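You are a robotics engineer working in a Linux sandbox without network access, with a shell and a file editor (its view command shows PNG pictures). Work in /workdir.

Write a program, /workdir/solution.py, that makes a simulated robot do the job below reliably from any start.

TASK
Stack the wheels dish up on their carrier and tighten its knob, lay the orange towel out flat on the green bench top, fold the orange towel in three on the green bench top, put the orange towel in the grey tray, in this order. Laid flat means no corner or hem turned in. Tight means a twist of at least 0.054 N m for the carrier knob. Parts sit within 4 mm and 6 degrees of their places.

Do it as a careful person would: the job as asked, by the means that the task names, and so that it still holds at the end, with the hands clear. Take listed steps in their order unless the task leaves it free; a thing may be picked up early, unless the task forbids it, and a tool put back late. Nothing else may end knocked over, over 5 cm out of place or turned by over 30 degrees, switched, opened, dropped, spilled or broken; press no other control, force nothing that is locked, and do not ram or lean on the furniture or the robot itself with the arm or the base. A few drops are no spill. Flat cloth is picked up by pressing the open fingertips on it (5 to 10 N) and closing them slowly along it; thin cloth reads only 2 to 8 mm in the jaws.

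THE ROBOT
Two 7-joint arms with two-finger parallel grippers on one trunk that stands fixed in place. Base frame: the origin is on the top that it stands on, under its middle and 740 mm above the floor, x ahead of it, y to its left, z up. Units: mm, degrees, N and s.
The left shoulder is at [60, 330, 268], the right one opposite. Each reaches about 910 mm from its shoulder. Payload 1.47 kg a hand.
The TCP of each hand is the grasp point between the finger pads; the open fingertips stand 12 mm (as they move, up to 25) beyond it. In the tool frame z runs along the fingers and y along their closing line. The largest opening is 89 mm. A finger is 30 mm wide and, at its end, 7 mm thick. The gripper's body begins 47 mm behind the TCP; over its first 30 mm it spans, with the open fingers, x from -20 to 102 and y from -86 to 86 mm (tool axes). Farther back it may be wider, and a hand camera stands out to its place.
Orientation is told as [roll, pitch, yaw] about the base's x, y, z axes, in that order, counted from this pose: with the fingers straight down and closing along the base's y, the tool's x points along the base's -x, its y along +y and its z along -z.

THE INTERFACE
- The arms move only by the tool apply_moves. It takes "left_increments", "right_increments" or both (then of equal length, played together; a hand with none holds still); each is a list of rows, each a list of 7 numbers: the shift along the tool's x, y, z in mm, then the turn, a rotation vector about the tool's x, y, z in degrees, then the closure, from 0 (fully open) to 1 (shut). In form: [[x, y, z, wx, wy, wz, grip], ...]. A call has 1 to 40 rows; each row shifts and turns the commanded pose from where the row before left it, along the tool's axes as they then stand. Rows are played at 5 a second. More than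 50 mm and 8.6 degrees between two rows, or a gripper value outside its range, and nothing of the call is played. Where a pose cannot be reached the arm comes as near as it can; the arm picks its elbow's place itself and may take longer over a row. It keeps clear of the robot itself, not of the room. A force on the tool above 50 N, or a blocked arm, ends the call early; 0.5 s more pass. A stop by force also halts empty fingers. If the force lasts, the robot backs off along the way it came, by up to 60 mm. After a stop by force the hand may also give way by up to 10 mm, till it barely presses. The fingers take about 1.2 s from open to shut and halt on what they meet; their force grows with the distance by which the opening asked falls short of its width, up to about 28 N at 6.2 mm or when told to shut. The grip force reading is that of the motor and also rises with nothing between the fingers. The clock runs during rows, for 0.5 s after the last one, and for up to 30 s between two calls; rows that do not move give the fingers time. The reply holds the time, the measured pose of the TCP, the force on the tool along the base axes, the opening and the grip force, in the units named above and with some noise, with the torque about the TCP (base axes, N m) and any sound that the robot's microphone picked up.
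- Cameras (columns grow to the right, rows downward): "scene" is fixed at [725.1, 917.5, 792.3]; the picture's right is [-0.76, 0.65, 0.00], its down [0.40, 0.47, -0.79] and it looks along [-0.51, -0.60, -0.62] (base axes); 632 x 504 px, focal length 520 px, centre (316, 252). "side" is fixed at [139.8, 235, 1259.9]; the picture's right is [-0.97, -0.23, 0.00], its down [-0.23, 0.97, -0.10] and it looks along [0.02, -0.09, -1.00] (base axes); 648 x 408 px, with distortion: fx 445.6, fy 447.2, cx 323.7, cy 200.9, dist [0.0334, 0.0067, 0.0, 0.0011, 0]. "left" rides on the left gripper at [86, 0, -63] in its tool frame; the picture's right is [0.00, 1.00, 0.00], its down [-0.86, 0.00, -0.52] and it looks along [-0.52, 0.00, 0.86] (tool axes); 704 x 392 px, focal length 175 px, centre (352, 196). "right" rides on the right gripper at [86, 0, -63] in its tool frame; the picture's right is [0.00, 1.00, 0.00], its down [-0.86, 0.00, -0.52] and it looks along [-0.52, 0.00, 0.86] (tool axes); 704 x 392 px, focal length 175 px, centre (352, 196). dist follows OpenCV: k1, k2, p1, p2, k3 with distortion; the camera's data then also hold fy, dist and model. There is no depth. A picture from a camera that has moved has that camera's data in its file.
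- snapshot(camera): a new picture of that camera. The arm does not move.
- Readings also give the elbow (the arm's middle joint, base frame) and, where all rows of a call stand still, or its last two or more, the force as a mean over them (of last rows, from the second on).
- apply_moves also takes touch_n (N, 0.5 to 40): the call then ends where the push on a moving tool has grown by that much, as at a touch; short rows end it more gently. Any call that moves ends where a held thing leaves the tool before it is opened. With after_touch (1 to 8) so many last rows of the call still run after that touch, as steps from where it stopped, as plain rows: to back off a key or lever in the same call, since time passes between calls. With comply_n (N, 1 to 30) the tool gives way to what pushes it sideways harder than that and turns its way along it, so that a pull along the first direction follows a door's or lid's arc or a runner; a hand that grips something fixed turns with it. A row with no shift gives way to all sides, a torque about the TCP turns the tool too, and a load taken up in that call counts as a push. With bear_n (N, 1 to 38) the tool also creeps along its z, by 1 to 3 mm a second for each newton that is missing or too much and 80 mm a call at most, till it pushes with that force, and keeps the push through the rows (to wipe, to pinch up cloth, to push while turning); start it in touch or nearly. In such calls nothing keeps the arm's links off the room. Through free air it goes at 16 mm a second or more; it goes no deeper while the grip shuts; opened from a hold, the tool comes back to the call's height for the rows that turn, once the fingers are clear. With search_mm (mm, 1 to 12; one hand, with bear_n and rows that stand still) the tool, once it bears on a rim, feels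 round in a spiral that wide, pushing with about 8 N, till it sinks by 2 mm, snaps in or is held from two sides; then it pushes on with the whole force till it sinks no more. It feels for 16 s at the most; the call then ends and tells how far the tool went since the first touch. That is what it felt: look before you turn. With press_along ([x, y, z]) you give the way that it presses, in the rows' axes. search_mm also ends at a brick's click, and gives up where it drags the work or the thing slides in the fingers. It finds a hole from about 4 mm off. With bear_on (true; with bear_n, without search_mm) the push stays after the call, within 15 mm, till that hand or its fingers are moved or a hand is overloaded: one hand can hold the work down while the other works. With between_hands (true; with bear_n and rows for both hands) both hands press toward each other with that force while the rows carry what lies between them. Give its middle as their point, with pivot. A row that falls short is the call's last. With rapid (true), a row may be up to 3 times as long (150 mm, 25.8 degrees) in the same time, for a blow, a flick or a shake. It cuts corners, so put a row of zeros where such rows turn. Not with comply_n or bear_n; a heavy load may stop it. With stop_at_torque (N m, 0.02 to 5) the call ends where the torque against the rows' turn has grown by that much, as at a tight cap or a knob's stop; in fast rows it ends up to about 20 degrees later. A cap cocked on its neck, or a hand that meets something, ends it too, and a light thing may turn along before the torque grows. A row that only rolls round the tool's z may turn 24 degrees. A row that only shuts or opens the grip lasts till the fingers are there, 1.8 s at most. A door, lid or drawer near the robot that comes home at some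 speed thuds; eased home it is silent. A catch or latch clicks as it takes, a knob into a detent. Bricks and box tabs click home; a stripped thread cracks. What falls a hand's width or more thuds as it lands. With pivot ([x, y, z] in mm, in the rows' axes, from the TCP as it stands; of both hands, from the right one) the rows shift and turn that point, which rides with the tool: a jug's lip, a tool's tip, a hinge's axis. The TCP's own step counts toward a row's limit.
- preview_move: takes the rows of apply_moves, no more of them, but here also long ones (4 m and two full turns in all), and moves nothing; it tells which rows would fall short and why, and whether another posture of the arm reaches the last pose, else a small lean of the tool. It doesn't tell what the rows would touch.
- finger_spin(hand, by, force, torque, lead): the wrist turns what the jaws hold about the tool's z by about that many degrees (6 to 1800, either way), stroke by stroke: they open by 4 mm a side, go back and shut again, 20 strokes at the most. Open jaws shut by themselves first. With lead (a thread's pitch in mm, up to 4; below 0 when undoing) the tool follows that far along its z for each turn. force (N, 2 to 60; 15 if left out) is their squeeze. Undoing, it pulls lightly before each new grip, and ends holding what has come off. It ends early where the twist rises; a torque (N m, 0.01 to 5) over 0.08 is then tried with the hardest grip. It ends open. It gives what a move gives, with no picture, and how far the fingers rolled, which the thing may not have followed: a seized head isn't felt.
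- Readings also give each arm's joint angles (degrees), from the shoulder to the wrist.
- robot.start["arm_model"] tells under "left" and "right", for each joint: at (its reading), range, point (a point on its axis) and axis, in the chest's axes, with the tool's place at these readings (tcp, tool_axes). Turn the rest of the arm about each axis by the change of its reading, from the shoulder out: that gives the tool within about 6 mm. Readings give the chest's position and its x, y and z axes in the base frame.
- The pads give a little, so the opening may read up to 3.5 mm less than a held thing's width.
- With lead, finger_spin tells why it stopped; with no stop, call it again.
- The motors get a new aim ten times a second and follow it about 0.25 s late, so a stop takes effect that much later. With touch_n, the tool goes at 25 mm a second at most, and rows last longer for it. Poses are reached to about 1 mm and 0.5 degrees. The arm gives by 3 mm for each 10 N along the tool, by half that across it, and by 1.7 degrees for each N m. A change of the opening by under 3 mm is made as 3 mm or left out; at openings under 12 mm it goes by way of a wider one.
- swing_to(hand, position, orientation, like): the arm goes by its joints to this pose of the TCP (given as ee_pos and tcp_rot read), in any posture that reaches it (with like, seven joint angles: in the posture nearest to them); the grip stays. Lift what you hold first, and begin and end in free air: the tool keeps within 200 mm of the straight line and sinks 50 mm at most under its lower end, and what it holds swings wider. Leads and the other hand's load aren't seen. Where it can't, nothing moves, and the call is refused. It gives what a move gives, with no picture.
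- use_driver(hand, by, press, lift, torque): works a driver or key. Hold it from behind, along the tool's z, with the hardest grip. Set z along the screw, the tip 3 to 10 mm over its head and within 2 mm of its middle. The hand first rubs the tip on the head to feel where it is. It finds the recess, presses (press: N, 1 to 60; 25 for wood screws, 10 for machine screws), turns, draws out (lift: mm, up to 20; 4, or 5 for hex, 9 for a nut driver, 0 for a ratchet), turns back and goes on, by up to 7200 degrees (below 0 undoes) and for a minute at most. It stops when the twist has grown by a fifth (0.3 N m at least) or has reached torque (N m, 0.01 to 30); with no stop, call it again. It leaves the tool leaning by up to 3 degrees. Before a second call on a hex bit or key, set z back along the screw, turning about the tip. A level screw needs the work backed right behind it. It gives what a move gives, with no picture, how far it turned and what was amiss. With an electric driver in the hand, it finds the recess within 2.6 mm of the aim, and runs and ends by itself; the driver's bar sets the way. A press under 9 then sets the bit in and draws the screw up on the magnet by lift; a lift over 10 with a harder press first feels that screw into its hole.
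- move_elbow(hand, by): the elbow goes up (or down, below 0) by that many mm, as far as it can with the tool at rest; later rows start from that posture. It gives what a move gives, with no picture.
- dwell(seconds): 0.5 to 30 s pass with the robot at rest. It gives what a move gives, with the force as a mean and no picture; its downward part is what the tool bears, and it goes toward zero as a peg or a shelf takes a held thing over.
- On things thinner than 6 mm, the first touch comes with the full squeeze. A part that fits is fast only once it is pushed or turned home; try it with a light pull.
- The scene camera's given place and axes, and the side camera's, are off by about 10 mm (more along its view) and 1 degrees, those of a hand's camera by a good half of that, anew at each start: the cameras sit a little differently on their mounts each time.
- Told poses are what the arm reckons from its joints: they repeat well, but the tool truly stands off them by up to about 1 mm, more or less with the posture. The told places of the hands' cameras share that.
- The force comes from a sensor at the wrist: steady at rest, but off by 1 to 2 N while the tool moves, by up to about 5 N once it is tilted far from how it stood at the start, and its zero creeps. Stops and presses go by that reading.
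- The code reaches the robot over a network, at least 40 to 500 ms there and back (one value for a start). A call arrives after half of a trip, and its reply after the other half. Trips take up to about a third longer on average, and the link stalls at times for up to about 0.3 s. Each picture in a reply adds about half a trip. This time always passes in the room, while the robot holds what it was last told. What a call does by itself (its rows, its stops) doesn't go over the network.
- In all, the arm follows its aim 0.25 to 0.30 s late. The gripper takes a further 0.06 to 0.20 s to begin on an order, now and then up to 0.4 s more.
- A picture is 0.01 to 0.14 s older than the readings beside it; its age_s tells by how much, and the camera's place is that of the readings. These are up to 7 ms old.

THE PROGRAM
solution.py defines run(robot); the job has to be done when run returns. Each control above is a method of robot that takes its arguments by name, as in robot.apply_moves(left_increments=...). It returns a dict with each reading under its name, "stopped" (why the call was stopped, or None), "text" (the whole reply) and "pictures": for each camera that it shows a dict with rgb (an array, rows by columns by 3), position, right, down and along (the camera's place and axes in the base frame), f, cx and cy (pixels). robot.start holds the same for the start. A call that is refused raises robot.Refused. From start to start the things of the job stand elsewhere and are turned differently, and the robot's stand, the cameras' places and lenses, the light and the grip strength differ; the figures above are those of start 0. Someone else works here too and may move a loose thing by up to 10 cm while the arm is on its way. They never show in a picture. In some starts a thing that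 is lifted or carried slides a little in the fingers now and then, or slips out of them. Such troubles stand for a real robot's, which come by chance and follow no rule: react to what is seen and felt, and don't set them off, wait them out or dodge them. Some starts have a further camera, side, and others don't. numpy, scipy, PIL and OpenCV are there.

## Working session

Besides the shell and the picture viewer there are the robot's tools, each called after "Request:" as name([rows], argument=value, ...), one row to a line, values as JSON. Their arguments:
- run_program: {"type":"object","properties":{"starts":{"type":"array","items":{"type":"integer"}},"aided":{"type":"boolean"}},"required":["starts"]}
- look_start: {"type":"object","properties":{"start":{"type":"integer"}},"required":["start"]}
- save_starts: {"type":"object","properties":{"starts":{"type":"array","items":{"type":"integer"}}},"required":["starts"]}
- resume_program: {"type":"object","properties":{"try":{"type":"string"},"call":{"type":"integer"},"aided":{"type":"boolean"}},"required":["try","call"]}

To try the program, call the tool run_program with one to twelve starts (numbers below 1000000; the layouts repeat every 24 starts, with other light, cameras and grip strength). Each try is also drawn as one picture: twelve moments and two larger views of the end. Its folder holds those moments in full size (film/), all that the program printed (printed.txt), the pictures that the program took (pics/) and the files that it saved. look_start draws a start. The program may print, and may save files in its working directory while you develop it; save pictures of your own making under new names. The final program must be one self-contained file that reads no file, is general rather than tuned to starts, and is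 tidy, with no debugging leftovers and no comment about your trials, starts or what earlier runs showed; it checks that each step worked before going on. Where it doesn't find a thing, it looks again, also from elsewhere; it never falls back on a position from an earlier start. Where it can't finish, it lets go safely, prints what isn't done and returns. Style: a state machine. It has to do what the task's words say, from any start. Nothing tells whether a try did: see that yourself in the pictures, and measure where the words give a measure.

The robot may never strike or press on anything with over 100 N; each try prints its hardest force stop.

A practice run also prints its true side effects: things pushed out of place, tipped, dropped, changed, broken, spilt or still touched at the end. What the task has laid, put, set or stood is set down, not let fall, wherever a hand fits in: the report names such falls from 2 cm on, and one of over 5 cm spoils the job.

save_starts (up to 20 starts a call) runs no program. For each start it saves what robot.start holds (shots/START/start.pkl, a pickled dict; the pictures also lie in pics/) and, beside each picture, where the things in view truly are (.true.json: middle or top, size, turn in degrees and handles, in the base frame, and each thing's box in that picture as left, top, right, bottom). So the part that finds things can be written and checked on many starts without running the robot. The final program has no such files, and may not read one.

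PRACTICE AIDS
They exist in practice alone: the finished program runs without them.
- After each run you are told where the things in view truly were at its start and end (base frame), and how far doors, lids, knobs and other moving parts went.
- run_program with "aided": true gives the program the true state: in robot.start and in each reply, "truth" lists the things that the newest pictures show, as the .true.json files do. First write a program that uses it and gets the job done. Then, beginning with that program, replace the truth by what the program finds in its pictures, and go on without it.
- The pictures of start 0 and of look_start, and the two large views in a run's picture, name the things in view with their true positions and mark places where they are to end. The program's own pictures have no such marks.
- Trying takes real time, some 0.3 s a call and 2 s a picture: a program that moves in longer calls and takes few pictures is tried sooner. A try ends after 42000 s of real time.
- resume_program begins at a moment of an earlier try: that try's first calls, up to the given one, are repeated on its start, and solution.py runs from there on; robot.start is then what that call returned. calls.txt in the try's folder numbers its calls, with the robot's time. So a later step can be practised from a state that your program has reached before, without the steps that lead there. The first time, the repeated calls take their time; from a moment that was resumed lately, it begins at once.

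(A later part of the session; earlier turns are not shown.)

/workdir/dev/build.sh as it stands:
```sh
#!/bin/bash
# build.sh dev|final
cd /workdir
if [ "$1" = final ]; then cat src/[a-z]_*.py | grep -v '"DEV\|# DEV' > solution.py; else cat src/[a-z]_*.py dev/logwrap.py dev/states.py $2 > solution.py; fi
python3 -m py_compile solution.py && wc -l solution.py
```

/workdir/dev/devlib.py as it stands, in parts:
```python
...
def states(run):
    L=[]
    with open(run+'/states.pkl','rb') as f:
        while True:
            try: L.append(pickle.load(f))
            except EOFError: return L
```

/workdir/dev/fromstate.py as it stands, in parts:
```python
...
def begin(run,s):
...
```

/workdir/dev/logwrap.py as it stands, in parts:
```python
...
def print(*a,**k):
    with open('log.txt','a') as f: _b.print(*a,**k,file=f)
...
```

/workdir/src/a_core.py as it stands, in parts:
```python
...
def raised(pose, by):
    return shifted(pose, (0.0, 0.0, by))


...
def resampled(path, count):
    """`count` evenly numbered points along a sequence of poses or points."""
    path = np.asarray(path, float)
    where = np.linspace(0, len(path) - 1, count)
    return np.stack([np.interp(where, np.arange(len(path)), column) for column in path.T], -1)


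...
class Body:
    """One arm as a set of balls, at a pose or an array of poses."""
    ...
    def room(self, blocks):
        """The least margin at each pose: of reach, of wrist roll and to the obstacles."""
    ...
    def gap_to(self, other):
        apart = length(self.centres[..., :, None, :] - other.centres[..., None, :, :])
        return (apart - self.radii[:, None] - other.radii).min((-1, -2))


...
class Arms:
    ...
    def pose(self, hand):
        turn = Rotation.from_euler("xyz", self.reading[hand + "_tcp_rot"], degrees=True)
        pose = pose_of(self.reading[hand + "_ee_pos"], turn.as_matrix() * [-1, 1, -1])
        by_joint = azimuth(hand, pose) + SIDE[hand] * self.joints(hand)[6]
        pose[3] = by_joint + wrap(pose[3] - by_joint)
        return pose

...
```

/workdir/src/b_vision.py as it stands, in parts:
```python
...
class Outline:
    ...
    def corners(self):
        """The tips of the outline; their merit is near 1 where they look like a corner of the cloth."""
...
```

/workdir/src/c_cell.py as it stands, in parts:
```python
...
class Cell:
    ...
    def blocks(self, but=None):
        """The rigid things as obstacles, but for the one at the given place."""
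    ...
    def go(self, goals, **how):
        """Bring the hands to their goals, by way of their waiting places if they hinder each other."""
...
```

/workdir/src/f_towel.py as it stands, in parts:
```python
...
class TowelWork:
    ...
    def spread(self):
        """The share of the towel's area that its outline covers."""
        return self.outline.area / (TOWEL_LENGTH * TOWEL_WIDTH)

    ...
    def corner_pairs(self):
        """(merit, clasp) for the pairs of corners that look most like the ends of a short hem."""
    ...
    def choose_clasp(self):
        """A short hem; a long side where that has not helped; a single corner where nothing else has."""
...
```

View /workdir/tmp/a.png

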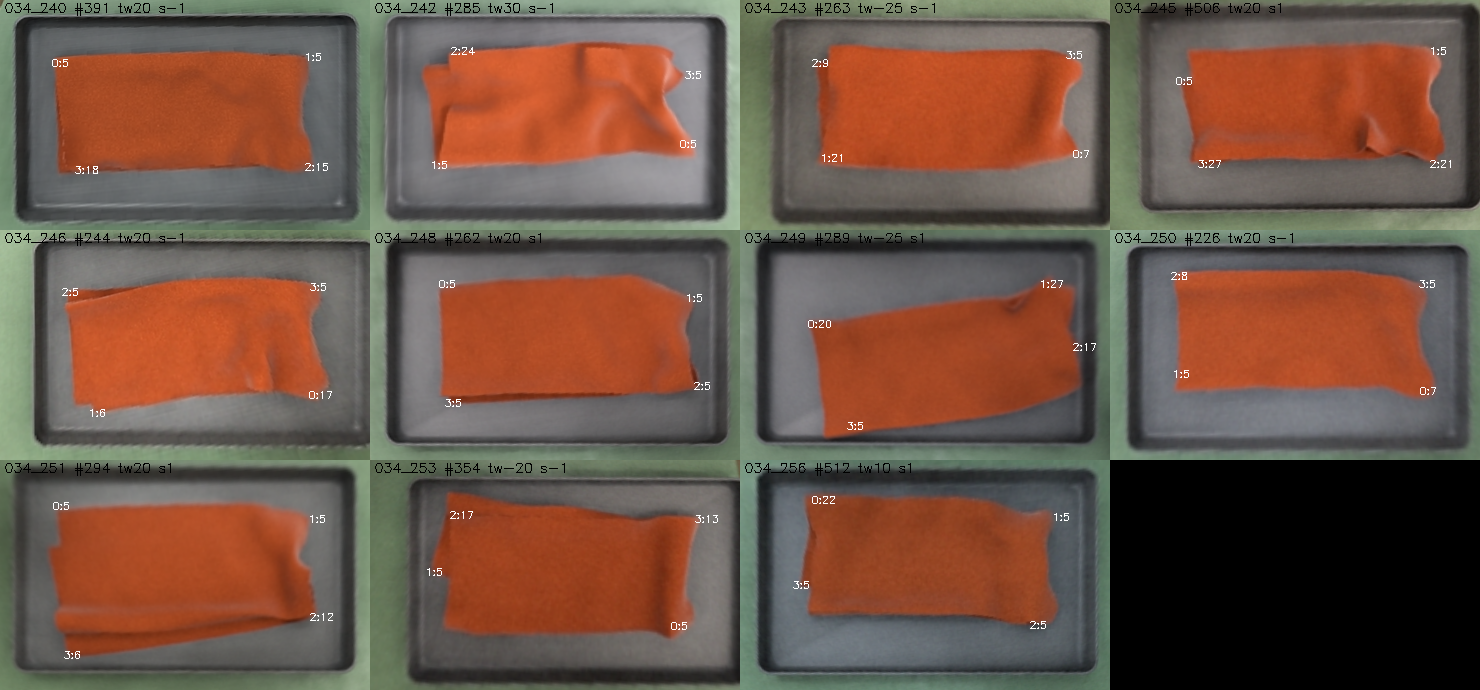

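```bash
cd /workdir; python3 dev/rs.py 034_start246 | tr ' ' '\n' | awk -F'#' '$2>150 && $2<200' | tr '\n' ' '; echo; python3 dev/show.py 034_start246 175 184 lr | cut -c1-300; grep -n "LIFT_TOWEL 173" -A42 runs/034_start256/log.txt | cut -c1-170
```

```text
LAY_TOWEL#154 CHECK_TOWEL#164 SMOOTH_TOWEL#173 CHECK_TOWEL#183 SMOOTH_TOWEL#194 
175 t=336 swing_ hand=left position=[358.7030992973688, 639.31611414562, 240.0] orientation=[0.0, 0.0, -133.99999999999997] like=[-46.0, 0.0, 0.0, 117.0, 0.0, 63.0, 0.0] |l [358.9 638.8 239.9] [-0 0 -134] w33.9 F[0.2 -0.5 -0.1] Tz0.0 g0 |r [358.1 -639.7 239.7] [0 -0 134] w33.6 F[-0.2 0.1 0.0] Tz0.01
176 t=340 apply_ left=16 rapid=True |l [87.8 135.0 88.0] [-0 15 -27] w15.7 F[0.5 -0.2 -0.1] Tz0.0 g0  
177 t=346 apply_ right=28 rapid=True |r [233.5 2.0 85.9] [0 0 94] w15.7 F[-0.5 0.2 0.2] Tz0.0 g0  
178 snap camera=left  
179 t=349 apply_ left=9 right=9 |l [89.2 133.5 29.7] [0 15 -26] w16.1 F[0.0 -1.2 1.8] Tz-0.02 g1 |r [236.0 3.0 26.5] [0 0 93] w15.7 F[-0.5 -0.6 4.8] Tz0.01 g0  
180 t=350 apply_ left=1 right=1 |l [89.5 133.5 29.4] [1 15 -26] w16.1 F[-0.1 -0.6 3.9] Tz-0.02 g0 |r [235.9 3.0 26.8] [0 0 93] w15.7 F[-0.2 -0.1 1.3] Tz0.0 g0 stopped in row 1 (left hand): the force on the tool passed its limit a 
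181 t=351 apply_ left=1 right=1 |l [89.6 133.9 29.3] [1 15 -26] w15.7 F[0.2 -0.2 4.1] Tz0.01 g0 |r [236.0 3.0 26.6] [0 0 93] w15.7 F[-0.3 -0.2 3.2] Tz0.0 g0  
182 t=354 apply_ left=9 right=9 touch_n=20.0 |l [59.6 106.1 29.7] [1 15 -26] w15.7 F[0.5 -0.2 0.0] Tz0.0 g0 |r [212.5 -29.7 26.7] [0 0 93] w15.7 F[0.2 0.8 2.9] Tz0.01 g0  
183 t=355 apply_ left=5 right=5 |l [60.2 106.8 100.4] [0 15 -26] w15.7 F[0.5 -0.4 -0.4] Tz0.0 g0 |r [211.9 -30.5 95.8] [0 0 93] w15.7 F[-0.1 0.2 -0.1] Tz0.0 g0  
184 t=357 apply_ left=2 rapid=True |l [138.3 126.6 121.5] [1 13 -1] w15.7 F[0.5 -0.4 -0.4] Tz0.0 g0  
60:DEV LIFT_TOWEL 173 330.7 4 [270.99124034 118.0350536 ]
61-DEV
62-DEV corners 0 [(np.float64(2.6), -69), (np.float64(2.0), -423), (np.float64(1.8), -401), (np.float64(0.8), -388), (np.float64(0.8), 0)]
63-DEV pinch [array([486.,  38.,  24.,  24.,   0.,   0.]), array([192., -88.,  24., 202.,  -0.,  -0.])]
64-DEV widths [2.9, 4.3]
65-DEV carry -0.4 [ 378. -128.  366.   23.  301.]
66-DEV LAY_TOWEL 182 357.2 4 [270.99124034 118.0350536 ]
67-DEV site [350. 385.  -5. 320.]
68-DEV side same 175
69-DEV carry -5.9 [230. 395.   3.  85. 320.]
70-DEV CHECK_TOWEL 185 377.6 4 [270.99124034 118.0350536 ]
71-DEV outline [320. 376.  80. 353. 255.  95.] True
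72-DEV hem 440 [ -3.  -7.  -4. -64.] 485
73-DEV hem 620 [ -5.  -7.   2. -49.] 575
74-DEV flat [343. 344.] 2.1
75-DEV LIFT_TOWEL 194 393.0 4 [270.99124034 118.0350536 ]
76-DEV
77-DEV corners 0 [(np.float64(3.4), -1142), (np.float64(3.4), -1324), (np.float64(1.4), -4), (np.float64(1.4), -13), (np.float64(0.8), -6)]
78-DEV unwind right -58
79-LIFT_TOWEL: there is no clear way for the arm
80-DEV CHECK_TOWEL 196 399.1 4 [270.99124034 118.0350536 ]
81-DEV outline [320. 377.  80. 353. 258.  95.] True
82-DEV hem 440 [ -4.  -7.  -4. -65.] 485
83-DEV hem 620 [ -6.  -7.   2. -50.] 575
84-DEV flat [342. 343.] 1.9
85-DEV LIFT_TOWEL 204 408.4 4 [270.99124034 118.0350536 ]
86-DEV
87-DEV corners 1 [(np.float64(3.7), -1080), (np.float64(3.7), -1305), (np.float64(1.5), -36), (np.float64(1.5), -43), (np.float64(1.1), -33)]
88-LIFT_TOWEL: there is no clear way for the arm
89-DEV CHECK_TOWEL 205 412.0 4 [270.99124034 118.0350536 ]
90-DEV outline [320. 377.  80. 353. 258.  95.] True
91-DEV hem 440 [ -4.  -7.  -4. -65.] 485
92-DEV hem 620 [ -5.  -7.   2. -49.] 575
93-DEV flat [342. 343.] 2.0
94-DEV LIFT_TOWEL 213 421.5 4 [270.99124034 118.0350536 ]
95-DEV
96-DEV corners 2 [(np.float64(3.7), -1049), (np.float64(3.7), -1315), (np.float64(1.6), -75), (np.float64(1.5), -126), (np.float64(1.5), -133)]
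97-DEV pinch [array([448., 521.,  24., -97.,  -0.,  -0.])]
98-DEV widths [6.5]
99-DEV carry -0.1 [320. 377. 366. -97.   0.]
100-DEV LAY_TOWEL 220 441.8 4 [270.99124034 118.0350536 ]
101-DEV site [330. -80.   0.   0.]
102-DEV side same 180
```

```bash
cd /workdir; cat > dev/e5.py <<'EOF'
import sys; sys.path.insert(0,'/workdir/dev')
from fromstate import *
run='/workdir/runs/034_start256'
s=[s for s in states(run) if s['n']==194 and s['state']=='LIFT_TOWEL'][0]
job,state,F=begin(run,s); T=job.towel; S.print=lambda *a:0; T.spreads=T.spreads+[T.spread()]
print('corners',[(c.point.round(),round(c.merit,1)) for c in T.outline.corners()])
for m,c in T.corner_pairs():
    B={h:S.Body(h,p,34.) for h,p in c.poses.items()}
    print(round(m,1),round(c.score),{h[0]:p.round() for h,p in c.poses.items()},[round(b.room(job.cell.blocks())) for b in B.values()],round(B['left'].gap_to(B['right'])))
c=T.choose_clasp(); goals={h:S.raised(p,60.) for h,p in c.poses.items()}; A=job.cell.arms
print(goals,A.aim)
route=A.route
def spy(hand,goal,blocks,opening,load,other,apart):
    r=route(hand,goal,blocks,opening,load,other,apart); b=S.Body(hand,S.resampled(r[1],3*len(r[1])-2),opening); print(hand,'margin %.0f apart %.0f room %.0f gap %.0f'%(r[0],apart,b.room(blocks).min(),b.gap_to(other).min()),other.pose.round()); return r
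A.route=spy
try: job.cell.go(goals,opening=34.)
except Exception as e: print(e)
EOF
OMP_NUM_THREADS=1 python3 dev/e5.py
```

```text
corners [(array([408., 186.]), 0.6), (array([466., 527.]), 0.9), (array([229., 568.]), 0.9), (array([179., 223.]), 0.4), (array([268., 206.]), 0.1), (array([293., 204.]), 0.0)]
3.4 -1142 {'l': array([453., 517.,  26., -11.,  22.,  -4.]), 'r': array([236., 550.,  26., 233., -18., -24.])} [29, -85] -52
3.4 -1324 {'l': array([239., 554.,  24., 173.,  -0.,   0.]), 'r': array([449., 514.,  26.,  49., -20., -23.])} [44, -109] 49
1.4 -4 {'l': array([399., 201.,  24., -10.,   0.,  -0.]), 'r': array([194., 241.,  24.,  -4.,   0.,  -0.])} [65, 16] 1
1.4 -13 {'l': array([195., 241.,  26.,  -4.,  22.,  -1.]), 'r': array([399., 201.,  24., -10.,   0.,  -0.])} [29, 65] 12
0.8 -6 {'l': array([399., 201.,  24., -10.,   0.,  -0.]), 'r': array([265., 228.,  26., 168., -15.,   3.])} [65, 23] 0
{'left': array([399. , 200.8,  84.3, -10.2,   0. ,  -0. ]), 'right': array([194. , 240.9,  84.3,  -3.5,   0. ,  -0. ])} {'left': array([308.9, 162.5, 170. , 101.1,   0. ,   0. ]), 'right': array([ 358.7, -639.3,  240. ,  -46. ,    0. ,    0. ])}
left margin 10 apart 41 room 22 gap 332 [ 359. -639.  240.  -46.    0.    0.]
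left margin -28 apart -20 room 80 gap -48 [194. 241.  84.  -4.   0.  -0.]
right margin -30 apart -20 room -18 gap -39 [399. 201.  84. -10.   0.  -0.]
left margin 68 apart -20 room 80 gap 358 [ 359. -639.  240.  -46.    0.    0.]
right margin 2 apart -20 room 15 gap -18 [359. 639. 240.  46.   0.   0.]
left margin -28 apart -20 room 80 gap -48 [194. 241.  84.  -4.   0.  -0.]
right margin -30 apart -20 room -18 gap -39 [399. 201.  84. -10.   0.  -0.]
left margin 68 apart -20 room 80 gap 358 [ 359. -639.  240.  -46.    0.    0.]
right margin 2 apart -20 room 15 gap -18 [359. 639. 240.  46.   0.   0.]
there is no clear way for the arm
```

```bash
cd /workdir; grep -h "DEV site" runs/03[134]*/log.txt | sed 's/DEV site \[//; s/\]//' | awk '{k=int($2/50)*50; n[k]++} END{for(k in n) print k, n[k]}' | sort -n | tr '\n' ';'; echo; sed -n 345,450p src/b_vision.py; python3 -c "import scipy; print(scipy.__version__)"
```

```text
-250 4;-150 20;-100 9;-50 16;0 48;50 44;100 28;150 24;200 5;350 6;
        loops = cv2.findContours(mask, cv2.RETR_EXTERNAL, cv2.CHAIN_APPROX_NONE)[0]
        loop = max(loops, key=cv2.contourArea, default=None)
        if loop is None or cv2.contourArea(loop) < 6000.0:
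            raise Setback("the towel is not where it was")
        closed = np.concatenate([loop[:1, 0], loop[::-1, 0]]) + grid[0, 0, :2]
        run = np.concatenate([[0.0], np.cumsum(length(np.diff(closed, axis=0)))])
        points = np.stack([np.interp(np.arange(0.0, run[-1], self.STEP), run, axis) for axis in closed.T], -1)
        self.points = (np.roll(points, 1, 0) + 2 * points + np.roll(points, -1, 0)) / 4
        self.area = cv2.contourArea(loop)
        self.is_whole = view.shows(np.column_stack([points, np.full(len(points), z)])).all()
        centre, sides, angle = cv2.minAreaRect(self.points.astype(np.float32))
        self.box = Oblong(np.array(centre), wrap(angle + 90.0 * (sides[1] > sides[0]), 180.0), max(sides), min(sides))

    def depth(self, point):
        """How far inside the outline the point lies."""
        return cv2.pointPolygonTest(self.points.astype(np.float32), tuple(map(float, point[:2])), True)

    def tip(self, way):
        """The point that lies farthest along the bearing."""
        return self.points[(self.points @ compass(way)).argmax()]

    def square_tip(self, way):
        """The square corner that the two sides would make along this diagonal, and how far the cloth falls short of it."""
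        tip, sides = self.tip(way), compass(way + np.array([-45.0, 45.0]))
        lack = ((self.points[length(self.points - tip) < 60.0] - tip) @ sides.T).max(0) @ sides
        return Tip(tip + lack, way, lack @ compass(way))

    def shortfalls(self, one, two):
        """How far the outline falls short of the straight line between two of its points, all along it."""
        return np.array([-self.depth(point) for point in resampled([one, two], 25)])

    def is_still_in(self, view, near):
        """Whether a later view shows this outline around the given point."""
        points = level_grid(near - 48.0, near + 49.0, 6.0, 2.0).reshape(-1, 3)
        depths = np.array([self.depth(point) for point in points])
        parallax = 8.0 if self.area > 0.85 * self.box.length * self.box.width else 18.0
        telling = view.shows(points) & (np.abs(depths) > parallax)
        cloth = view.sample(view.towel_mask(), points, 0.0) > 0.5
        return cloth[telling & (depths > 0)].sum() >= 0.75 * (telling & (depths > 0)).sum() and (
            cloth[telling & (depths < 0)].sum() <= 0.3 * (telling & (depths < 0)).sum())

    def corners(self):
        """The tips of the outline; their merit is near 1 where they look like a corner of the cloth."""
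        points = self.points
        turn = wrap(bearing(np.roll(points, -9, 0) - points) - bearing(points - np.roll(points, 9, 0)))
        peaks = (turn > 32.0) & (turn == np.max([np.roll(turn, by) for by in range(-8, 9)], axis=0))
        corners = []
        for index in np.flatnonzero(peaks):
            sides = [points[(index + way * np.arange(2, 46)) % len(points)] for way in (1, -1)]
            arms = [unit(side[10] - side[1]) for side in sides]
            straight = [self.straight_run(side) for side in sides]
            angle = (bearing(arms[1]) - bearing(arms[0])) % 360.0
            merit = math.exp(-((angle - 88.0) / 26.0) ** 2) * (0.3 + 0.4 * min(straight) + 0.3 * max(straight))
            corners.append(Corner(points[index], compass(bearing(arms[0]) + angle / 2), angle, arms, merit, index))
        return corners

    @staticmethod
    def straight_run(side):
        """The part of a stretch of outline that runs straight from its start."""
        for end in range(4, len(side)):
            if np.abs((side[:end] - side[0]) @ turned(unit(side[end] - side[0]), 90.0)).max() > 2.5:
                return end / len(side)
        return 1.0


class HandEye:
    """Works out how the hand cameras really sit, from hubs seen from several poses."""

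    SPREAD = np.array([6.0, 6.0, 8.0, 0.8, 0.8, 0.8])

    def __init__(self):
        self.mount = {hand: np.zeros(6) for hand in HANDS}
        self.marks = {hand: [] for hand in HANDS}
        self.sightings = {hand: [] for hand in HANDS}

    def is_known(self, hand):
        return len(self.sightings[hand]) >= 2 * len(self.marks[hand]) + 2

    def learn(self, hand, view, fits):
        marks = self.marks[hand]
        for fit in fits:
            if fit.share < 0.85:
                continue
            gate = (0.03 if self.is_known(hand) else 0.12) * length(at_height(fit.centre, 0) - view.position)
            gaps = [length(mark - fit.centre) for mark in marks] + [gate]
            index = int(np.argmin(gaps))
            if index == len(marks):
                marks.append(fit.centre)
            pixel = view.project(at_height(fit.centre, HUB_HEIGHT))
            self.sightings[hand].append((index, *told_place(view.picture), pixel))
        if len(self.sightings[hand]) > len(marks):
            self.solve(hand, view)

    def solve(self, hand, lens):
        index, positions, axes, pixels = (np.array(column) for column in zip(*self.sightings[hand]))

        def misses(unknowns):
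            places, turns = mounted(positions, axes, unknowns[:6])
            hubs = np.column_stack([unknowns[6:].reshape(-1, 2)[index], np.full(len(index), HUB_HEIGHT)])
            local = ((hubs - places)[:, None] @ turns)[:, 0]
            miss = (lens.middle + lens.focal * local[:, :2] / local[:, 2:] - pixels) / (0.25 + 40.0 / local[:, 2:])
            return np.concatenate([miss.ravel(), unknowns[:6] / self.SPREAD])

        guess = np.concatenate([self.mount[hand], np.ravel(self.marks[hand])])
        answer = least_squares(misses, guess, loss="soft_l1", f_scale=2.0, max_nfev=25).x
        self.mount[hand], self.marks[hand] = answer[:6], list(answer[6:].reshape(-1, 2))
1.16.1
```

```bash
cd /workdir; wc -l src/*.py; ls dev; ls runs | tail -15
```

```text
   495 src/a_core.py
   450 src/b_vision.py
   243 src/c_cell.py
   398 src/d_wheels.py
   330 src/e_cloth.py
   406 src/f_towel.py
    92 src/z_run.py
  2414 total
askew.py
at.py
base0.py
brief.py
build.sh
chiral.py
corner.py
devlib.py
dry.py
dryall.sh
dryx.py
e1.py
e2.py
e3.py
e4.py
e5.py
ear.py
ed.py
fake.py
fakebot.py
falls.py
flats.py
folded.py
foldmove.py
fromstate.py
held.py
jumps.py
knob.py
leans.py
leant.py
lifts.py
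logwrap.py
mont.py
mounts.json
ops.py
parts.py
pinch.py
plan.py
repick.py
replay.py
resume.py
rooms.py
rs.py
scoops.py
share.py
short.py
show.py
slips.py
sn.py
spin.py
states.py
story.py
stowlean.py
stowpics.py
stows.py
stowways.py
tale.py
threads.py
tops.py
tops2.py
traypath.py
traypics.py
trays.py
tuck.py
turns.py
vis.py
wallfit.py
walls.py
x10.py
x11.py
x6.py
x7.py
x8.py
x9.py
xb.sh
xv.sh
zoom.py
033_start220
033_start223
033_start227
034_start240
034_start242
034_start243
034_start244
034_start245
034_start246
034_start248
034_start249
034_start250
034_start251
034_start253
034_start256
```

```bash
cd /workdir; cat src/a_core.py
```

```text
"""Stack the wheels on their carrier and tighten its knob, then lay the towel out flat, fold it
in three and put it in the tray.

Units are mm, degrees and N, in the base frame. A pose is [x, y, z, heading, lean_x, lean_y]: the
TCP, the compass direction of the hand's camera side, and how far the wrist leans along x and y.
"""
import math
from collections import Counter, namedtuple
from enum import Enum, auto
from itertools import product

import cv2
import numpy as np
from scipy.optimize import least_squares
from scipy.spatial.transform import Rotation

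# The robot.
HANDS = ("left", "right")
OTHER = {"left": "right", "right": "left"}
SIDE = {"left": 1.0, "right": -1.0}
SHOULDER = {"left": np.array([60.0, 330.0, 268.0]), "right": np.array([60.0, -330.0, 268.0])}
UPPER_ARM, FOREARM, WRIST_OFFSET, HAND_LENGTH = 297.7, 351.2, 76.0, 247.0
SHOULDER_HOUSING = 88.0  # how far its middle stands out to the inner side of the arm
WRIST_SPAN = (142.0, 638.0)  # least and greatest distance from the shoulder to the wrist
ROLL_LIMIT = 165.0
ELBOW_SWING_LIMIT = 120.0  # sideways from its highest place
WOUND_UP = 80.0  # twist of the upper arm beyond which raising the elbow no longer undoes it
ELBOW_BACK_LIMIT = -100.0  # there is a wall behind the robot
OPEN = 88.9
CAMERA = (92.0, 0.0, -72.0)  # middle of a hand camera's housing, in the tool frame

# The things.
WHEEL_COUNT, WHEEL_RADIUS, WHEEL_HEIGHT = 4, 28.0, 26.0
HUB_RADIUS, HUB_HEIGHT = 22.5, 25.5
KNOB_RADIUS, KNOB_HEIGHT, KNOB_NECK, THREAD_PITCH = 14.5, 18.0, 5.0, 1.25
FOOT_RADIUS, FOOT_HEIGHT, ROD_TOP = 45.0, 14.0, 127.0
STACK_TOP = FOOT_HEIGHT + WHEEL_COUNT * WHEEL_HEIGHT
TOWEL_LENGTH, TOWEL_WIDTH = 356.0, 254.0
TRAY_LENGTH, TRAY_WIDTH, TRAY_HEIGHT, TRAY_FLOOR = 330.0, 200.0, 25.0, 4.0


class Setback(Exception):
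    """A step went wrong in a way that is worth another attempt."""


class NoWay(Setback):
    """No clear way was found for an arm, and nothing has moved."""


# ---------------------------------------------------------------------------------- geometry

def wrap(angle, period=360.0):
    return (angle + period / 2) % period - period / 2


def length(vector):
    return np.linalg.norm(vector, axis=-1)


def unit(vector):
    return vector / np.maximum(length(vector), 1e-9)[..., None]


def compass(angle):
    return np.stack([np.cos(np.radians(angle)), np.sin(np.radians(angle))], axis=-1)


def bearing(vector):
    return np.degrees(np.arctan2(vector[..., 1], vector[..., 0]))


def turned(points, angle):
    return np.asarray(points) @ np.array([compass(angle), compass(angle + 90)])


def azimuth(hand, point):
    return bearing(point[..., :2] - SHOULDER[hand][:2])


def at_height(point, z):
    return np.array([point[0], point[1], z], float)


def shifted(pose, shift):
    """The pose moved by an (x, y) or (x, y, z) shift."""
    moved = np.array(pose, float)
    moved[..., :len(shift)] += shift
    return moved


def raised(pose, by):
    return shifted(pose, (0.0, 0.0, by))


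def axes_of(pose):
    """The tool's axes, as columns, for one pose or an array of them."""
    flat = np.reshape(pose, (-1, 6))
    cos, sin = compass(flat[:, 3]).T
    zero = np.zeros(len(flat))
    upright = np.stack([cos, sin, zero, sin, -cos, zero, zero, zero, zero - 1], -1).reshape(-1, 3, 3)
    lean = Rotation.from_rotvec(np.stack([-flat[:, 5], flat[:, 4], zero], -1), degrees=True)
    return (lean.as_matrix() @ upright).reshape(np.shape(pose)[:-1] + (3, 3))


def pose_of(position, axes):
    up = -axes[:, 2]
    lean = unit(up[:2]) * math.degrees(math.atan2(length(up[:2]), up[2]))
    side = Rotation.from_rotvec([lean[1], -lean[0], 0.0], degrees=True).apply(axes[:, 0])
    return np.array([*position, bearing(side), *lean])


def pose_holding(point, offset, heading, lean=(0.0, 0.0)):
    """The pose(s) at which the tool-frame point `offset` lies at `point`."""
    shape = np.broadcast_shapes(np.shape(point)[:-1], np.shape(heading), np.shape(lean)[:-1])
    pose = np.zeros(shape + (6,))
    pose[..., 3], pose[..., 4:] = heading, lean
    pose[..., :3] = point - point_on(pose, offset)
    return pose


def point_on(pose, offset):
    """Where the tool-frame point `offset` lies at this pose."""
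    return pose[..., :3] + (axes_of(pose) @ np.asarray(offset, float)[..., None])[..., 0]


def offset_of(pose, point):
    return axes_of(pose).T @ (point - pose[:3])


def tip_length(opening):
    """How far the fingertips stand beyond the TCP; they swing out on 55 mm links."""
    return math.sqrt(55.0 ** 2 - (opening / 2 - 9.0) ** 2) - 30.0


def resampled(path, count):
    """`count` evenly numbered points along a sequence of poses or points."""
    path = np.asarray(path, float)
    where = np.linspace(0, len(path) - 1, count)
    return np.stack([np.interp(where, np.arange(len(path)), column) for column in path.T], -1)


# --------------------------------------------------------------------------- room for the arms

class Block(namedtuple("Block", "centre radius top half angle", defaults=((0.0, 0.0), 0.0))):
    """An upright obstacle: a rectangle with the given half sides, grown by a radius."""

    def gap(self, points):
        """Distance in plan from the points to the outline, negative inside."""
        along = compass(self.angle)
        x, y = points[..., 0] - self.centre[0], points[..., 1] - self.centre[1]
        u = np.abs(x * along[0] + y * along[1]) - self.half[0]
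        v = np.abs(y * along[0] - x * along[1]) - self.half[1]
        return corner_distance(u, v) - self.radius

    def distance(self, points):
        return corner_distance(self.gap(points), points[..., 2] - self.top)


def corner_distance(u, v):
    return np.hypot(np.maximum(u, 0), np.maximum(v, 0)) + np.minimum(np.maximum(u, v), 0)


TRUNK = [Block((0.0, 0.0), 26.0, 1500.0), Block((0.0, 0.0), 48.0, 100.0),
         Block((-12.0, 0.0), 4.0, 130.0, (78.0, 26.0))]
PEDESTALS = [Block(SHOULDER[hand][:2], radius, top) for hand in HANDS
             for radius, top in ((50.0, 320.0), (64.0, 12.0))]


def hand_balls(opening, load):
    """Balls [x, y, z, radius] in the tool frame that cover the hand, its camera and a round load."""
    y, z = opening / 2, tip_length(opening)
    balls = [(*CAMERA, 28), (58, 0, -103, 18), (-48, 0, -105, 30),
             (0, 0, -145, 48), (0, 0, -200, 48), (0, 0, -250, 50)] + ([(0, 0, 19, load)] if load else [])
    for s in (-1, 1):
        balls += [(8, s * (y + 4), z - 7, 7), (-8, s * (y + 4), z - 7, 7), (0, s * (y + 7), z - 30, 15),
                  (0, s * (y + 20), z - 58, 22), (0, s * 25, -85, 38)]
    return np.array(balls, float)


def posture(hand, pose, axes):
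    """Wrist and elbow of the elbow-up posture, and the mm that it has to spare of reach and from the wall."""
    shoulder, tool_z = SHOULDER[hand], axes[..., 2]
    heel = pose[..., :3] - HAND_LENGTH * tool_z
    outward = unit((heel - shoulder) * [1, 1, 0])
    wrist = heel - WRIST_OFFSET * unit(outward - (outward * tool_z).sum(-1, keepdims=True) * tool_z)
    span, ahead = length(wrist - shoulder), ((wrist - shoulder) * outward).sum(-1)
    bend = np.arccos(np.clip((UPPER_ARM ** 2 + span ** 2 - FOREARM ** 2) / (2 * UPPER_ARM * span), -1, 1))
    rise = (np.arctan2(wrist[..., 2] - shoulder[2], ahead) + bend)[..., None]
    elbow = shoulder + UPPER_ARM * (np.cos(rise) * outward + np.sin(rise) * [0, 0, 1])
    from_wall = wall_gap(elbow, SIDE[hand] * outward[..., 1])
    return wrist, elbow, np.minimum.reduce([span - WRIST_SPAN[0], WRIST_SPAN[1] - span, ahead - 110.0, from_wall - 5.0])


def wall_gap(elbow, facing):
    """Room between the wall and the elbow. The forearm's housing stands far out on one side of it, and the
    upper arm's less far on the other; `facing` is the cosine between the forearm's side and the wall's."""
    return elbow[..., 0] - np.maximum(30.0 * np.abs(facing), 85.0 * facing - 20.0) - ELBOW_BACK_LIMIT


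class Body:
    """One arm as a set of balls, at a pose or an array of poses."""

    def __init__(self, hand, pose, opening, load=0.0, first_joint=None):
        self.hand, self.pose = hand, pose
        axes, balls = axes_of(pose), hand_balls(opening, load)
        wrist, elbow, self.spare = posture(hand, pose, axes)
        self.span = length(wrist - SHOULDER[hand])
        outer_side = SIDE[hand] * unit(np.cross([0, 0, 1], wrist - SHOULDER[hand]))
        housing = -outer_side if first_joint is None else np.append(compass(-SIDE[hand] * (first_joint + 90.0)), 0.0)
        links = [wrist + 60.0 * outer_side, SHOULDER[hand] + SHOULDER_HOUSING * housing]
        links += [wrist + t * (elbow - wrist) for t in (0.0, 0.25, 0.5, 0.75, 1.0)]
        links += [elbow + t * (SHOULDER[hand] - elbow) for t in (0.3, 0.6, 1.0)]
        self.in_hand = len(balls)
        self.centres = np.concatenate([pose[..., None, :3] + balls[:, :3] @ np.swapaxes(axes, -1, -2),
                                       np.stack(links, -2)], -2)
        self.radii = np.concatenate([balls[:, 3], [55, 78, 58, 58, 58, 62, 68, 62, 62, 75]])

    def roll(self):
        """How far the last joint may be turned; a sideways lean turns it, the more so with an inward one."""
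        ahead, lean = azimuth(self.hand, self.centres[..., 5, :]), self.pose[..., 4:]
        outward, sideways = (lean * compass(ahead)).sum(-1), (lean * compass(ahead + 90.0)).sum(-1)
        upright = self.pose[..., 3] - ahead
        return np.maximum(np.abs(upright), np.abs(upright - sideways * np.clip(1.0 - 0.05 * outward, 0.7, 2.5)))

    def room(self, blocks):
        """The least margin at each pose: of reach, of wrist roll and to the obstacles."""
        count = self.in_hand
        hand, radii = self.centres[..., :count, :], self.radii[:count]
        margins = [self.spare, ROLL_LIMIT - self.roll(),
                   hand[..., 0, 2] - radii[0], (hand[..., 0] - radii).min(-1) - ELBOW_BACK_LIMIT + 50.0,
                   (length(hand - SHOULDER[self.hand]) - radii).min(-1) - 90.0]
        other_arm = Block(SHOULDER[OTHER[self.hand]][:2], 76.0, 600.0)
        margins += [(block.distance(self.centres) - self.radii).min(-1) for block in TRUNK]
        margins += [(block.distance(hand) - radii).min(-1) for block in [other_arm, *PEDESTALS, *blocks]]
        return np.minimum.reduce(margins)

    def gap_to(self, other):
        apart = length(self.centres[..., :, None, :] - other.centres[..., None, :, :])
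        return (apart - self.radii[:, None] - other.radii).min((-1, -2))


def arc(hand, start, goal, bulge, delay):
    """Poses from start to goal that go round the shoulder rather than past it. A `delay` over 1 puts off the roll."""
    def polar(pose):
        angle = azimuth(hand, pose)
        return [angle, length(pose[:2] - SHOULDER[hand][:2]), pose[2], pose[3] - angle,
                pose[4:] @ compass(angle), pose[4:] @ compass(angle + 90)]

    count = 2 + int(max(length(goal[:3] - start[:3]) / 55.0, length(goal[3:] - start[3:]) / 20.0, bulge / 20.0))
    angle, reach, z, roll, out, across = resampled([polar(start), polar(goal)], count).T
    part = np.linspace(0.0, 1.0, count)
    reach = reach + bulge * np.sin(math.pi * part)
    roll = roll[0] + (roll[-1] - roll[0]) * part / (part + delay * (1.0 - part))
    lean = compass(angle) * out[:, None] + compass(angle + 90) * across[:, None]
    return np.column_stack([SHOULDER[hand][:2] + compass(angle) * reach[:, None], z, angle + roll, lean])


def within_reach(hand, point, nearest, farthest):
    """The point, moved along the line from the shoulder until it lies at a fitting distance."""
    away = point[:2] - SHOULDER[hand][:2]
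    return SHOULDER[hand][:2] + unit(away) * np.clip(length(away), nearest, farthest)


def routes(hand, start, goal):
    """Ways from start to goal, the shortest first."""
    for level in (0.0, 125.0, 205.0, 280.0):
        if 0.0 < level <= min(start[2], goal[2]):
            continue
        for nearest in (300.0, 0.0)[level == 0.0:]:
            first, last = (np.array([*within_reach(hand, pose, nearest, math.inf), level, *pose[3:]])
                           if pose[2] < level else pose for pose in (start, goal))
            climb = resampled([start, first], 1 + math.ceil(length(first - start) / 55.0))
            sink = resampled([last, goal], 1 + math.ceil(length(last - goal) / 55.0))
            for delay, bulge in product((1.0, 5.0, 0.2), (0.0, 80.0, 160.0, -80.0)):
                yield np.concatenate([climb[:-1], arc(hand, first, last, bulge, delay), sink[1:]])


# ------------------------------------------------------------------------------------ motion

class Linkage:
    """Foresees how an arm's joints follow the tool, each step with the least change of angles."""

    def __init__(self, hand, model, chest):
        self.hand, self.rest, self.axes = hand, np.array(model["at"]), unit(np.array(model["axis"]))
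        self.points = np.array(model["point"]) + chest
        self.tcp, self.tool_axes = np.array(model["tcp"]) + chest, np.array(model["tool_axes"]).T

    def frames(self, angles):
        """A point on each joint's axis, these axes, the TCP and the tool's axes."""
        turn, shift, points, axes = np.eye(3), np.zeros(3), [], []
        joints = Rotation.from_rotvec(self.axes * (angles - self.rest)[:, None], degrees=True).as_matrix()
        for point, axis, joint in zip(self.points, self.axes, joints):
            points.append(turn @ point + shift)
            axes.append(turn @ axis)
            turn, shift = turn @ joint, shift + turn @ (point - joint @ point)
        return np.array(points), np.array(axes), turn @ self.tcp + shift, turn @ self.tool_axes

    def clear_steps(self, angles, poses):
        """How many steps the arm can take along the poses: with its elbow at ease, and with it off the wall."""
        angles, gaps, asides, twists = np.array(angles, float), [], [], []
        for pose, goal in zip(poses, axes_of(poses)):
            for part in (0.34, 0.5, 1.0):
                points, axes, tcp, tool_axes = self.frames(angles)
                lack = np.concatenate([pose[:3] - tcp, Rotation.from_matrix(goal @ tool_axes.T).as_rotvec()])
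                rates = np.vstack([np.cross(axes, tcp - points).T, axes.T])
                angles += part * np.degrees(np.linalg.pinv(rates) @ lack).clip(-30.0, 30.0)
            points, axes = self.frames(angles)[:2]
            elbow, wrist = points[[3, 5], :2] - SHOULDER[self.hand][:2]
            gaps.append(wall_gap(points[3], -SIDE[self.hand] * axes[3, 0]))
            asides.append(abs(elbow @ turned(unit(wrist), 90.0)))
            twists.append(abs(angles[2]))
        gaps, asides, twists = np.array([gaps, asides, twists])
        cramped = (gaps < min(0.0, gaps[0] - 5.0)) | (asides > max(ELBOW_SWING_LIMIT, asides[0] + 40.0))
        if twists[0] < WOUND_UP < twists.max():
            cramped[1:] |= twists[1:] > 0.6 * WOUND_UP
        at_wall = gaps < np.minimum(np.where(np.arange(len(gaps)) > 1, -10.0, -28.0), gaps[0] - 2.0)
        return [np.append(barred, True).argmax() - 1 for barred in (cramped, at_wall)]


class Arms:
    """Moves the two arms by poses in the base frame and keeps their latest readings."""

    def __init__(self, robot):
        self.robot, self.reading = robot, robot.start
        self.linkage = {hand: Linkage(hand, robot.start["arm_model"][hand], robot.start["chest position"])
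                        for hand in HANDS}
        self.aim = {hand: self.pose(hand) for hand in HANDS}
        self.opening = {hand: self.width(hand) for hand in HANDS}
        self.was_hindered = False  # on the last way through free air; the next one is then felt out slowly

    def pose(self, hand):
        turn = Rotation.from_euler("xyz", self.reading[hand + "_tcp_rot"], degrees=True)
        pose = pose_of(self.reading[hand + "_ee_pos"], turn.as_matrix() * [-1, 1, -1])
        by_joint = azimuth(hand, pose) + SIDE[hand] * self.joints(hand)[6]
        pose[3] = by_joint + wrap(pose[3] - by_joint)
        return pose

    def joints(self, hand):
        return self.reading[hand + "_joint angles"]

    def width(self, hand):
        return float(np.clip(self.reading[hand + "_gripper_width"], 0.0, OPEN))

    def force(self, hand):
        return np.array(self.reading.get(hand + "_mean force", self.reading[hand + "_contact_force"]))

    def holds(self, hand):
        return self.opening[hand] == 0.0 and self.width(hand) > 1.15

    def body(self, hand):
        return Body(hand, self.aim[hand], self.width(hand), first_joint=self.joints(hand)[0])

    def note(self, reply, hands=()):
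        """Take in a reply. A hand that was stopped or fell short goes on from where it is."""
        self.reading = reply
        for hand in hands:
            pose = self.pose(hand)
            if reply["stopped"] or length(pose - self.aim[hand]) > 8.0:
                self.aim[hand] = pose
        return reply["stopped"]

    def take_over(self, reply, hand):
        """Go on from wherever a built-in skill has left the hand."""
        self.reading = reply
        self.aim[hand] = self.pose(hand)

    def rest(self, seconds):
        self.note(self.robot.dwell(seconds=seconds))

    def follow(self, paths, opening=None, step=40.0, turn=8.0, **options):
        """Lead each hand through its poses, in step with the other. Returns why it stopped, or None.

        `opening` and `step` (mm a row) are one value, or one for each pose.
        """
        count = len(next(iter(paths.values())))
        steps = np.broadcast_to(step, count)
        tracks = {hand: [np.append(self.aim[hand], self.opening[hand])] for hand in paths}
        for index in range(count):
            goals = {hand: np.append(path[index], self.opening[hand] if opening is None
                                     else np.broadcast_to(opening, count)[index]) for hand, path in paths.items()}
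            changes = [goals[hand] - tracks[hand][-1] for hand in paths]
            rows = max(max(length(c[:3]) / steps[index], length(c[3:6]) / turn) for c in changes)
            for hand, track in tracks.items():
                track.extend(resampled([track[-1], goals[hand]], max(1, math.ceil(rows - 1e-6)) + 1)[1:])
        return self.play({hand: np.array(track) for hand, track in tracks.items()}, options)

    def play(self, tracks, options):
        """Send the tracks in calls of up to 40 rows, raising an elbow where it would stray too far."""
        first, last, lifted = 0, len(next(iter(tracks.values()))) - 1, set()
        while first < last:
            clear = {hand: self.linkage[hand].clear_steps(self.joints(hand), track[first:first + 41, :6])
                     for hand, track in tracks.items()}
            cramped = min(clear, key=clear.get)
            end = first + clear[cramped][0]
            if (cramped, first) in lifted:
                end = max(end, first + min(4, *(steps[1] for steps in clear.values())))
                if end == first:
                    return "there is no room for the elbow"
            if end > first:
                rows = {hand + "_increments": self.rows(track[first:end + 1]) for hand, track in tracks.items()}
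                reply = self.robot.apply_moves(**rows, **options)
                for hand, track in tracks.items():
                    self.aim[hand], self.opening[hand] = track[end, :6].copy(), track[end, 6]
                if self.note(reply, tracks):
                    return reply["stopped"]
                if any(length(self.aim[hand][:3] - track[end, :3]) > 35.0 for hand, track in tracks.items()):
                    return "an arm fell short"
            if end < min(first + 40, last):
                lifted.add((cramped, end))
                self.note(self.robot.move_elbow(hand=cramped, by=250))
            first = end
        return None

    @staticmethod
    def rows(track):
        axes = axes_of(track[:, :6])
        into_tool = np.swapaxes(axes[:-1], 1, 2)
        shifts = (into_tool @ np.diff(track[:, :3], axis=0)[..., None])[..., 0]
        turns = Rotation.from_matrix(into_tool @ axes[1:]).as_rotvec(degrees=True)
        closures = np.clip(1.0 - track[1:, 6] / OPEN, 0.0, 1.0)
        return np.column_stack([shifts, turns, closures]).round(4).tolist()

    def move(self, hand, *poses, **how):
        return self.follow({hand: poses}, **how)

    def grip(self, hand, opening):
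        return self.move(hand, self.aim[hand], opening=opening)

    def swing(self, hand, pose, first_joint):
        """Go to an upright pose by the joints, with the first one at about this angle."""
        orientation = Rotation.from_matrix(axes_of(pose) * [-1, 1, -1]).as_euler("xyz", degrees=True)
        like = np.array([first_joint, 0.0, -SIDE[hand] * azimuth(hand, pose) - first_joint, 117.0, 0.0, 63.0, 0.0])
        reply = self.robot.swing_to(hand=hand, position=pose[:3].tolist(), orientation=orientation.tolist(), like=like.tolist())
        self.take_over(reply, hand)

    def settle(self, hand, pose):
        """Go to a nearby pose in free air and work off what the arm lacks of it."""
        self.move(hand, pose, step=15.0)
        lack = pose - self.pose(hand)
        if length(lack[:2]) > 1.5 or length(lack[4:]) > 1.0:
            self.move(hand, self.aim[hand] + 0.7 * lack)

    def route(self, hand, goal, blocks, opening, load, other, apart):
        """The first way with room to spare that stays `apart` from the other arm, else the roomiest: (margin, poses)."""
        best = (-math.inf, None)
        for path in routes(hand, self.aim[hand], goal):
            body = Body(hand, resampled(path, 3 * len(path) - 2), opening, load)
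            room = body.room(blocks)
            margin = min(room.min() - min(room[0] - 2.0, room[-1] - 2.0, 12.0), body.gap_to(other).min() - apart)
            if margin > best[0]:
                best = (margin, path)
            if margin >= 0.0:
                break
        return best

    def stages(self, goals, blocks, opening, load):
        """The paths to the goals: both hands at once where they keep apart, else one after the other."""
        wide = {hand: max(self.width(hand), opening or 0.0) for hand in HANDS}
        now = {hand: self.body(hand) for hand in HANDS}
        then = {hand: Body(hand, goals[hand], wide[hand]) if hand in goals else now[hand] for hand in HANDS}
        apart = min(now["left"].gap_to(now["right"]), then["left"].gap_to(then["right"]), 45.0) - 4.0

        def way(hand, bodies):
            return self.route(hand, goals[hand], blocks, wide[hand], load, bodies[OTHER[hand]], apart)

        late = {hand: way(hand, then) for hand in goals}
        count = max(len(path) for _, path in late.values())
        stages = [{hand: resampled(path, count) for hand, (_, path) in late.items()}]
        margin = min(margin for margin, _ in late.values())
        if len(goals) == 2:
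            gaps = Body("left", stages[0]["left"], wide["left"]).gap_to(Body("right", stages[0]["right"], wide["right"]))
            if gaps.min() < apart or margin < 0.0:
                early = {hand: way(hand, now) for hand in HANDS}
                lead = max(HANDS, key=lambda hand: min(early[hand][0], late[OTHER[hand]][0]))
                margin = min(early[lead][0], late[OTHER[lead]][0])
                stages = [{lead: early[lead][1]}, {OTHER[lead]: late[OTHER[lead]][1]}]
        if margin < -12.0:
            raise NoWay("there is no clear way for the arm")
        return stages

    def travel(self, goals, blocks, opening=None, load=0.0):
        """Bring one hand or both through free air to their goals."""
        pace = dict(step=28.0, turn=8.4) if load else dict(rapid=True, step=70.0, turn=23.0)
        pace = dict(step=12.0, turn=4.0, touch_n=12.0) if self.was_hindered else pace
        for stage in self.stages(goals, blocks, opening, load) if goals else []:
            self.was_hindered = True
            stopped = self.follow({hand: [*path[1:], path[-1]] for hand, path in stage.items()}, opening, **pace)
            if stopped:
                raise Setback(stopped)
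            for hand in stage:
                if length(self.pose(hand) - goals[hand]) > 8.0:
                    self.move(hand, goals[hand], step=15.0, turn=4.0, touch_n=12.0)
                if length(self.pose(hand) - goals[hand]) > 8.0:
                    raise Setback(f"the {hand} arm fell short of its goal")
            self.was_hindered = False
```

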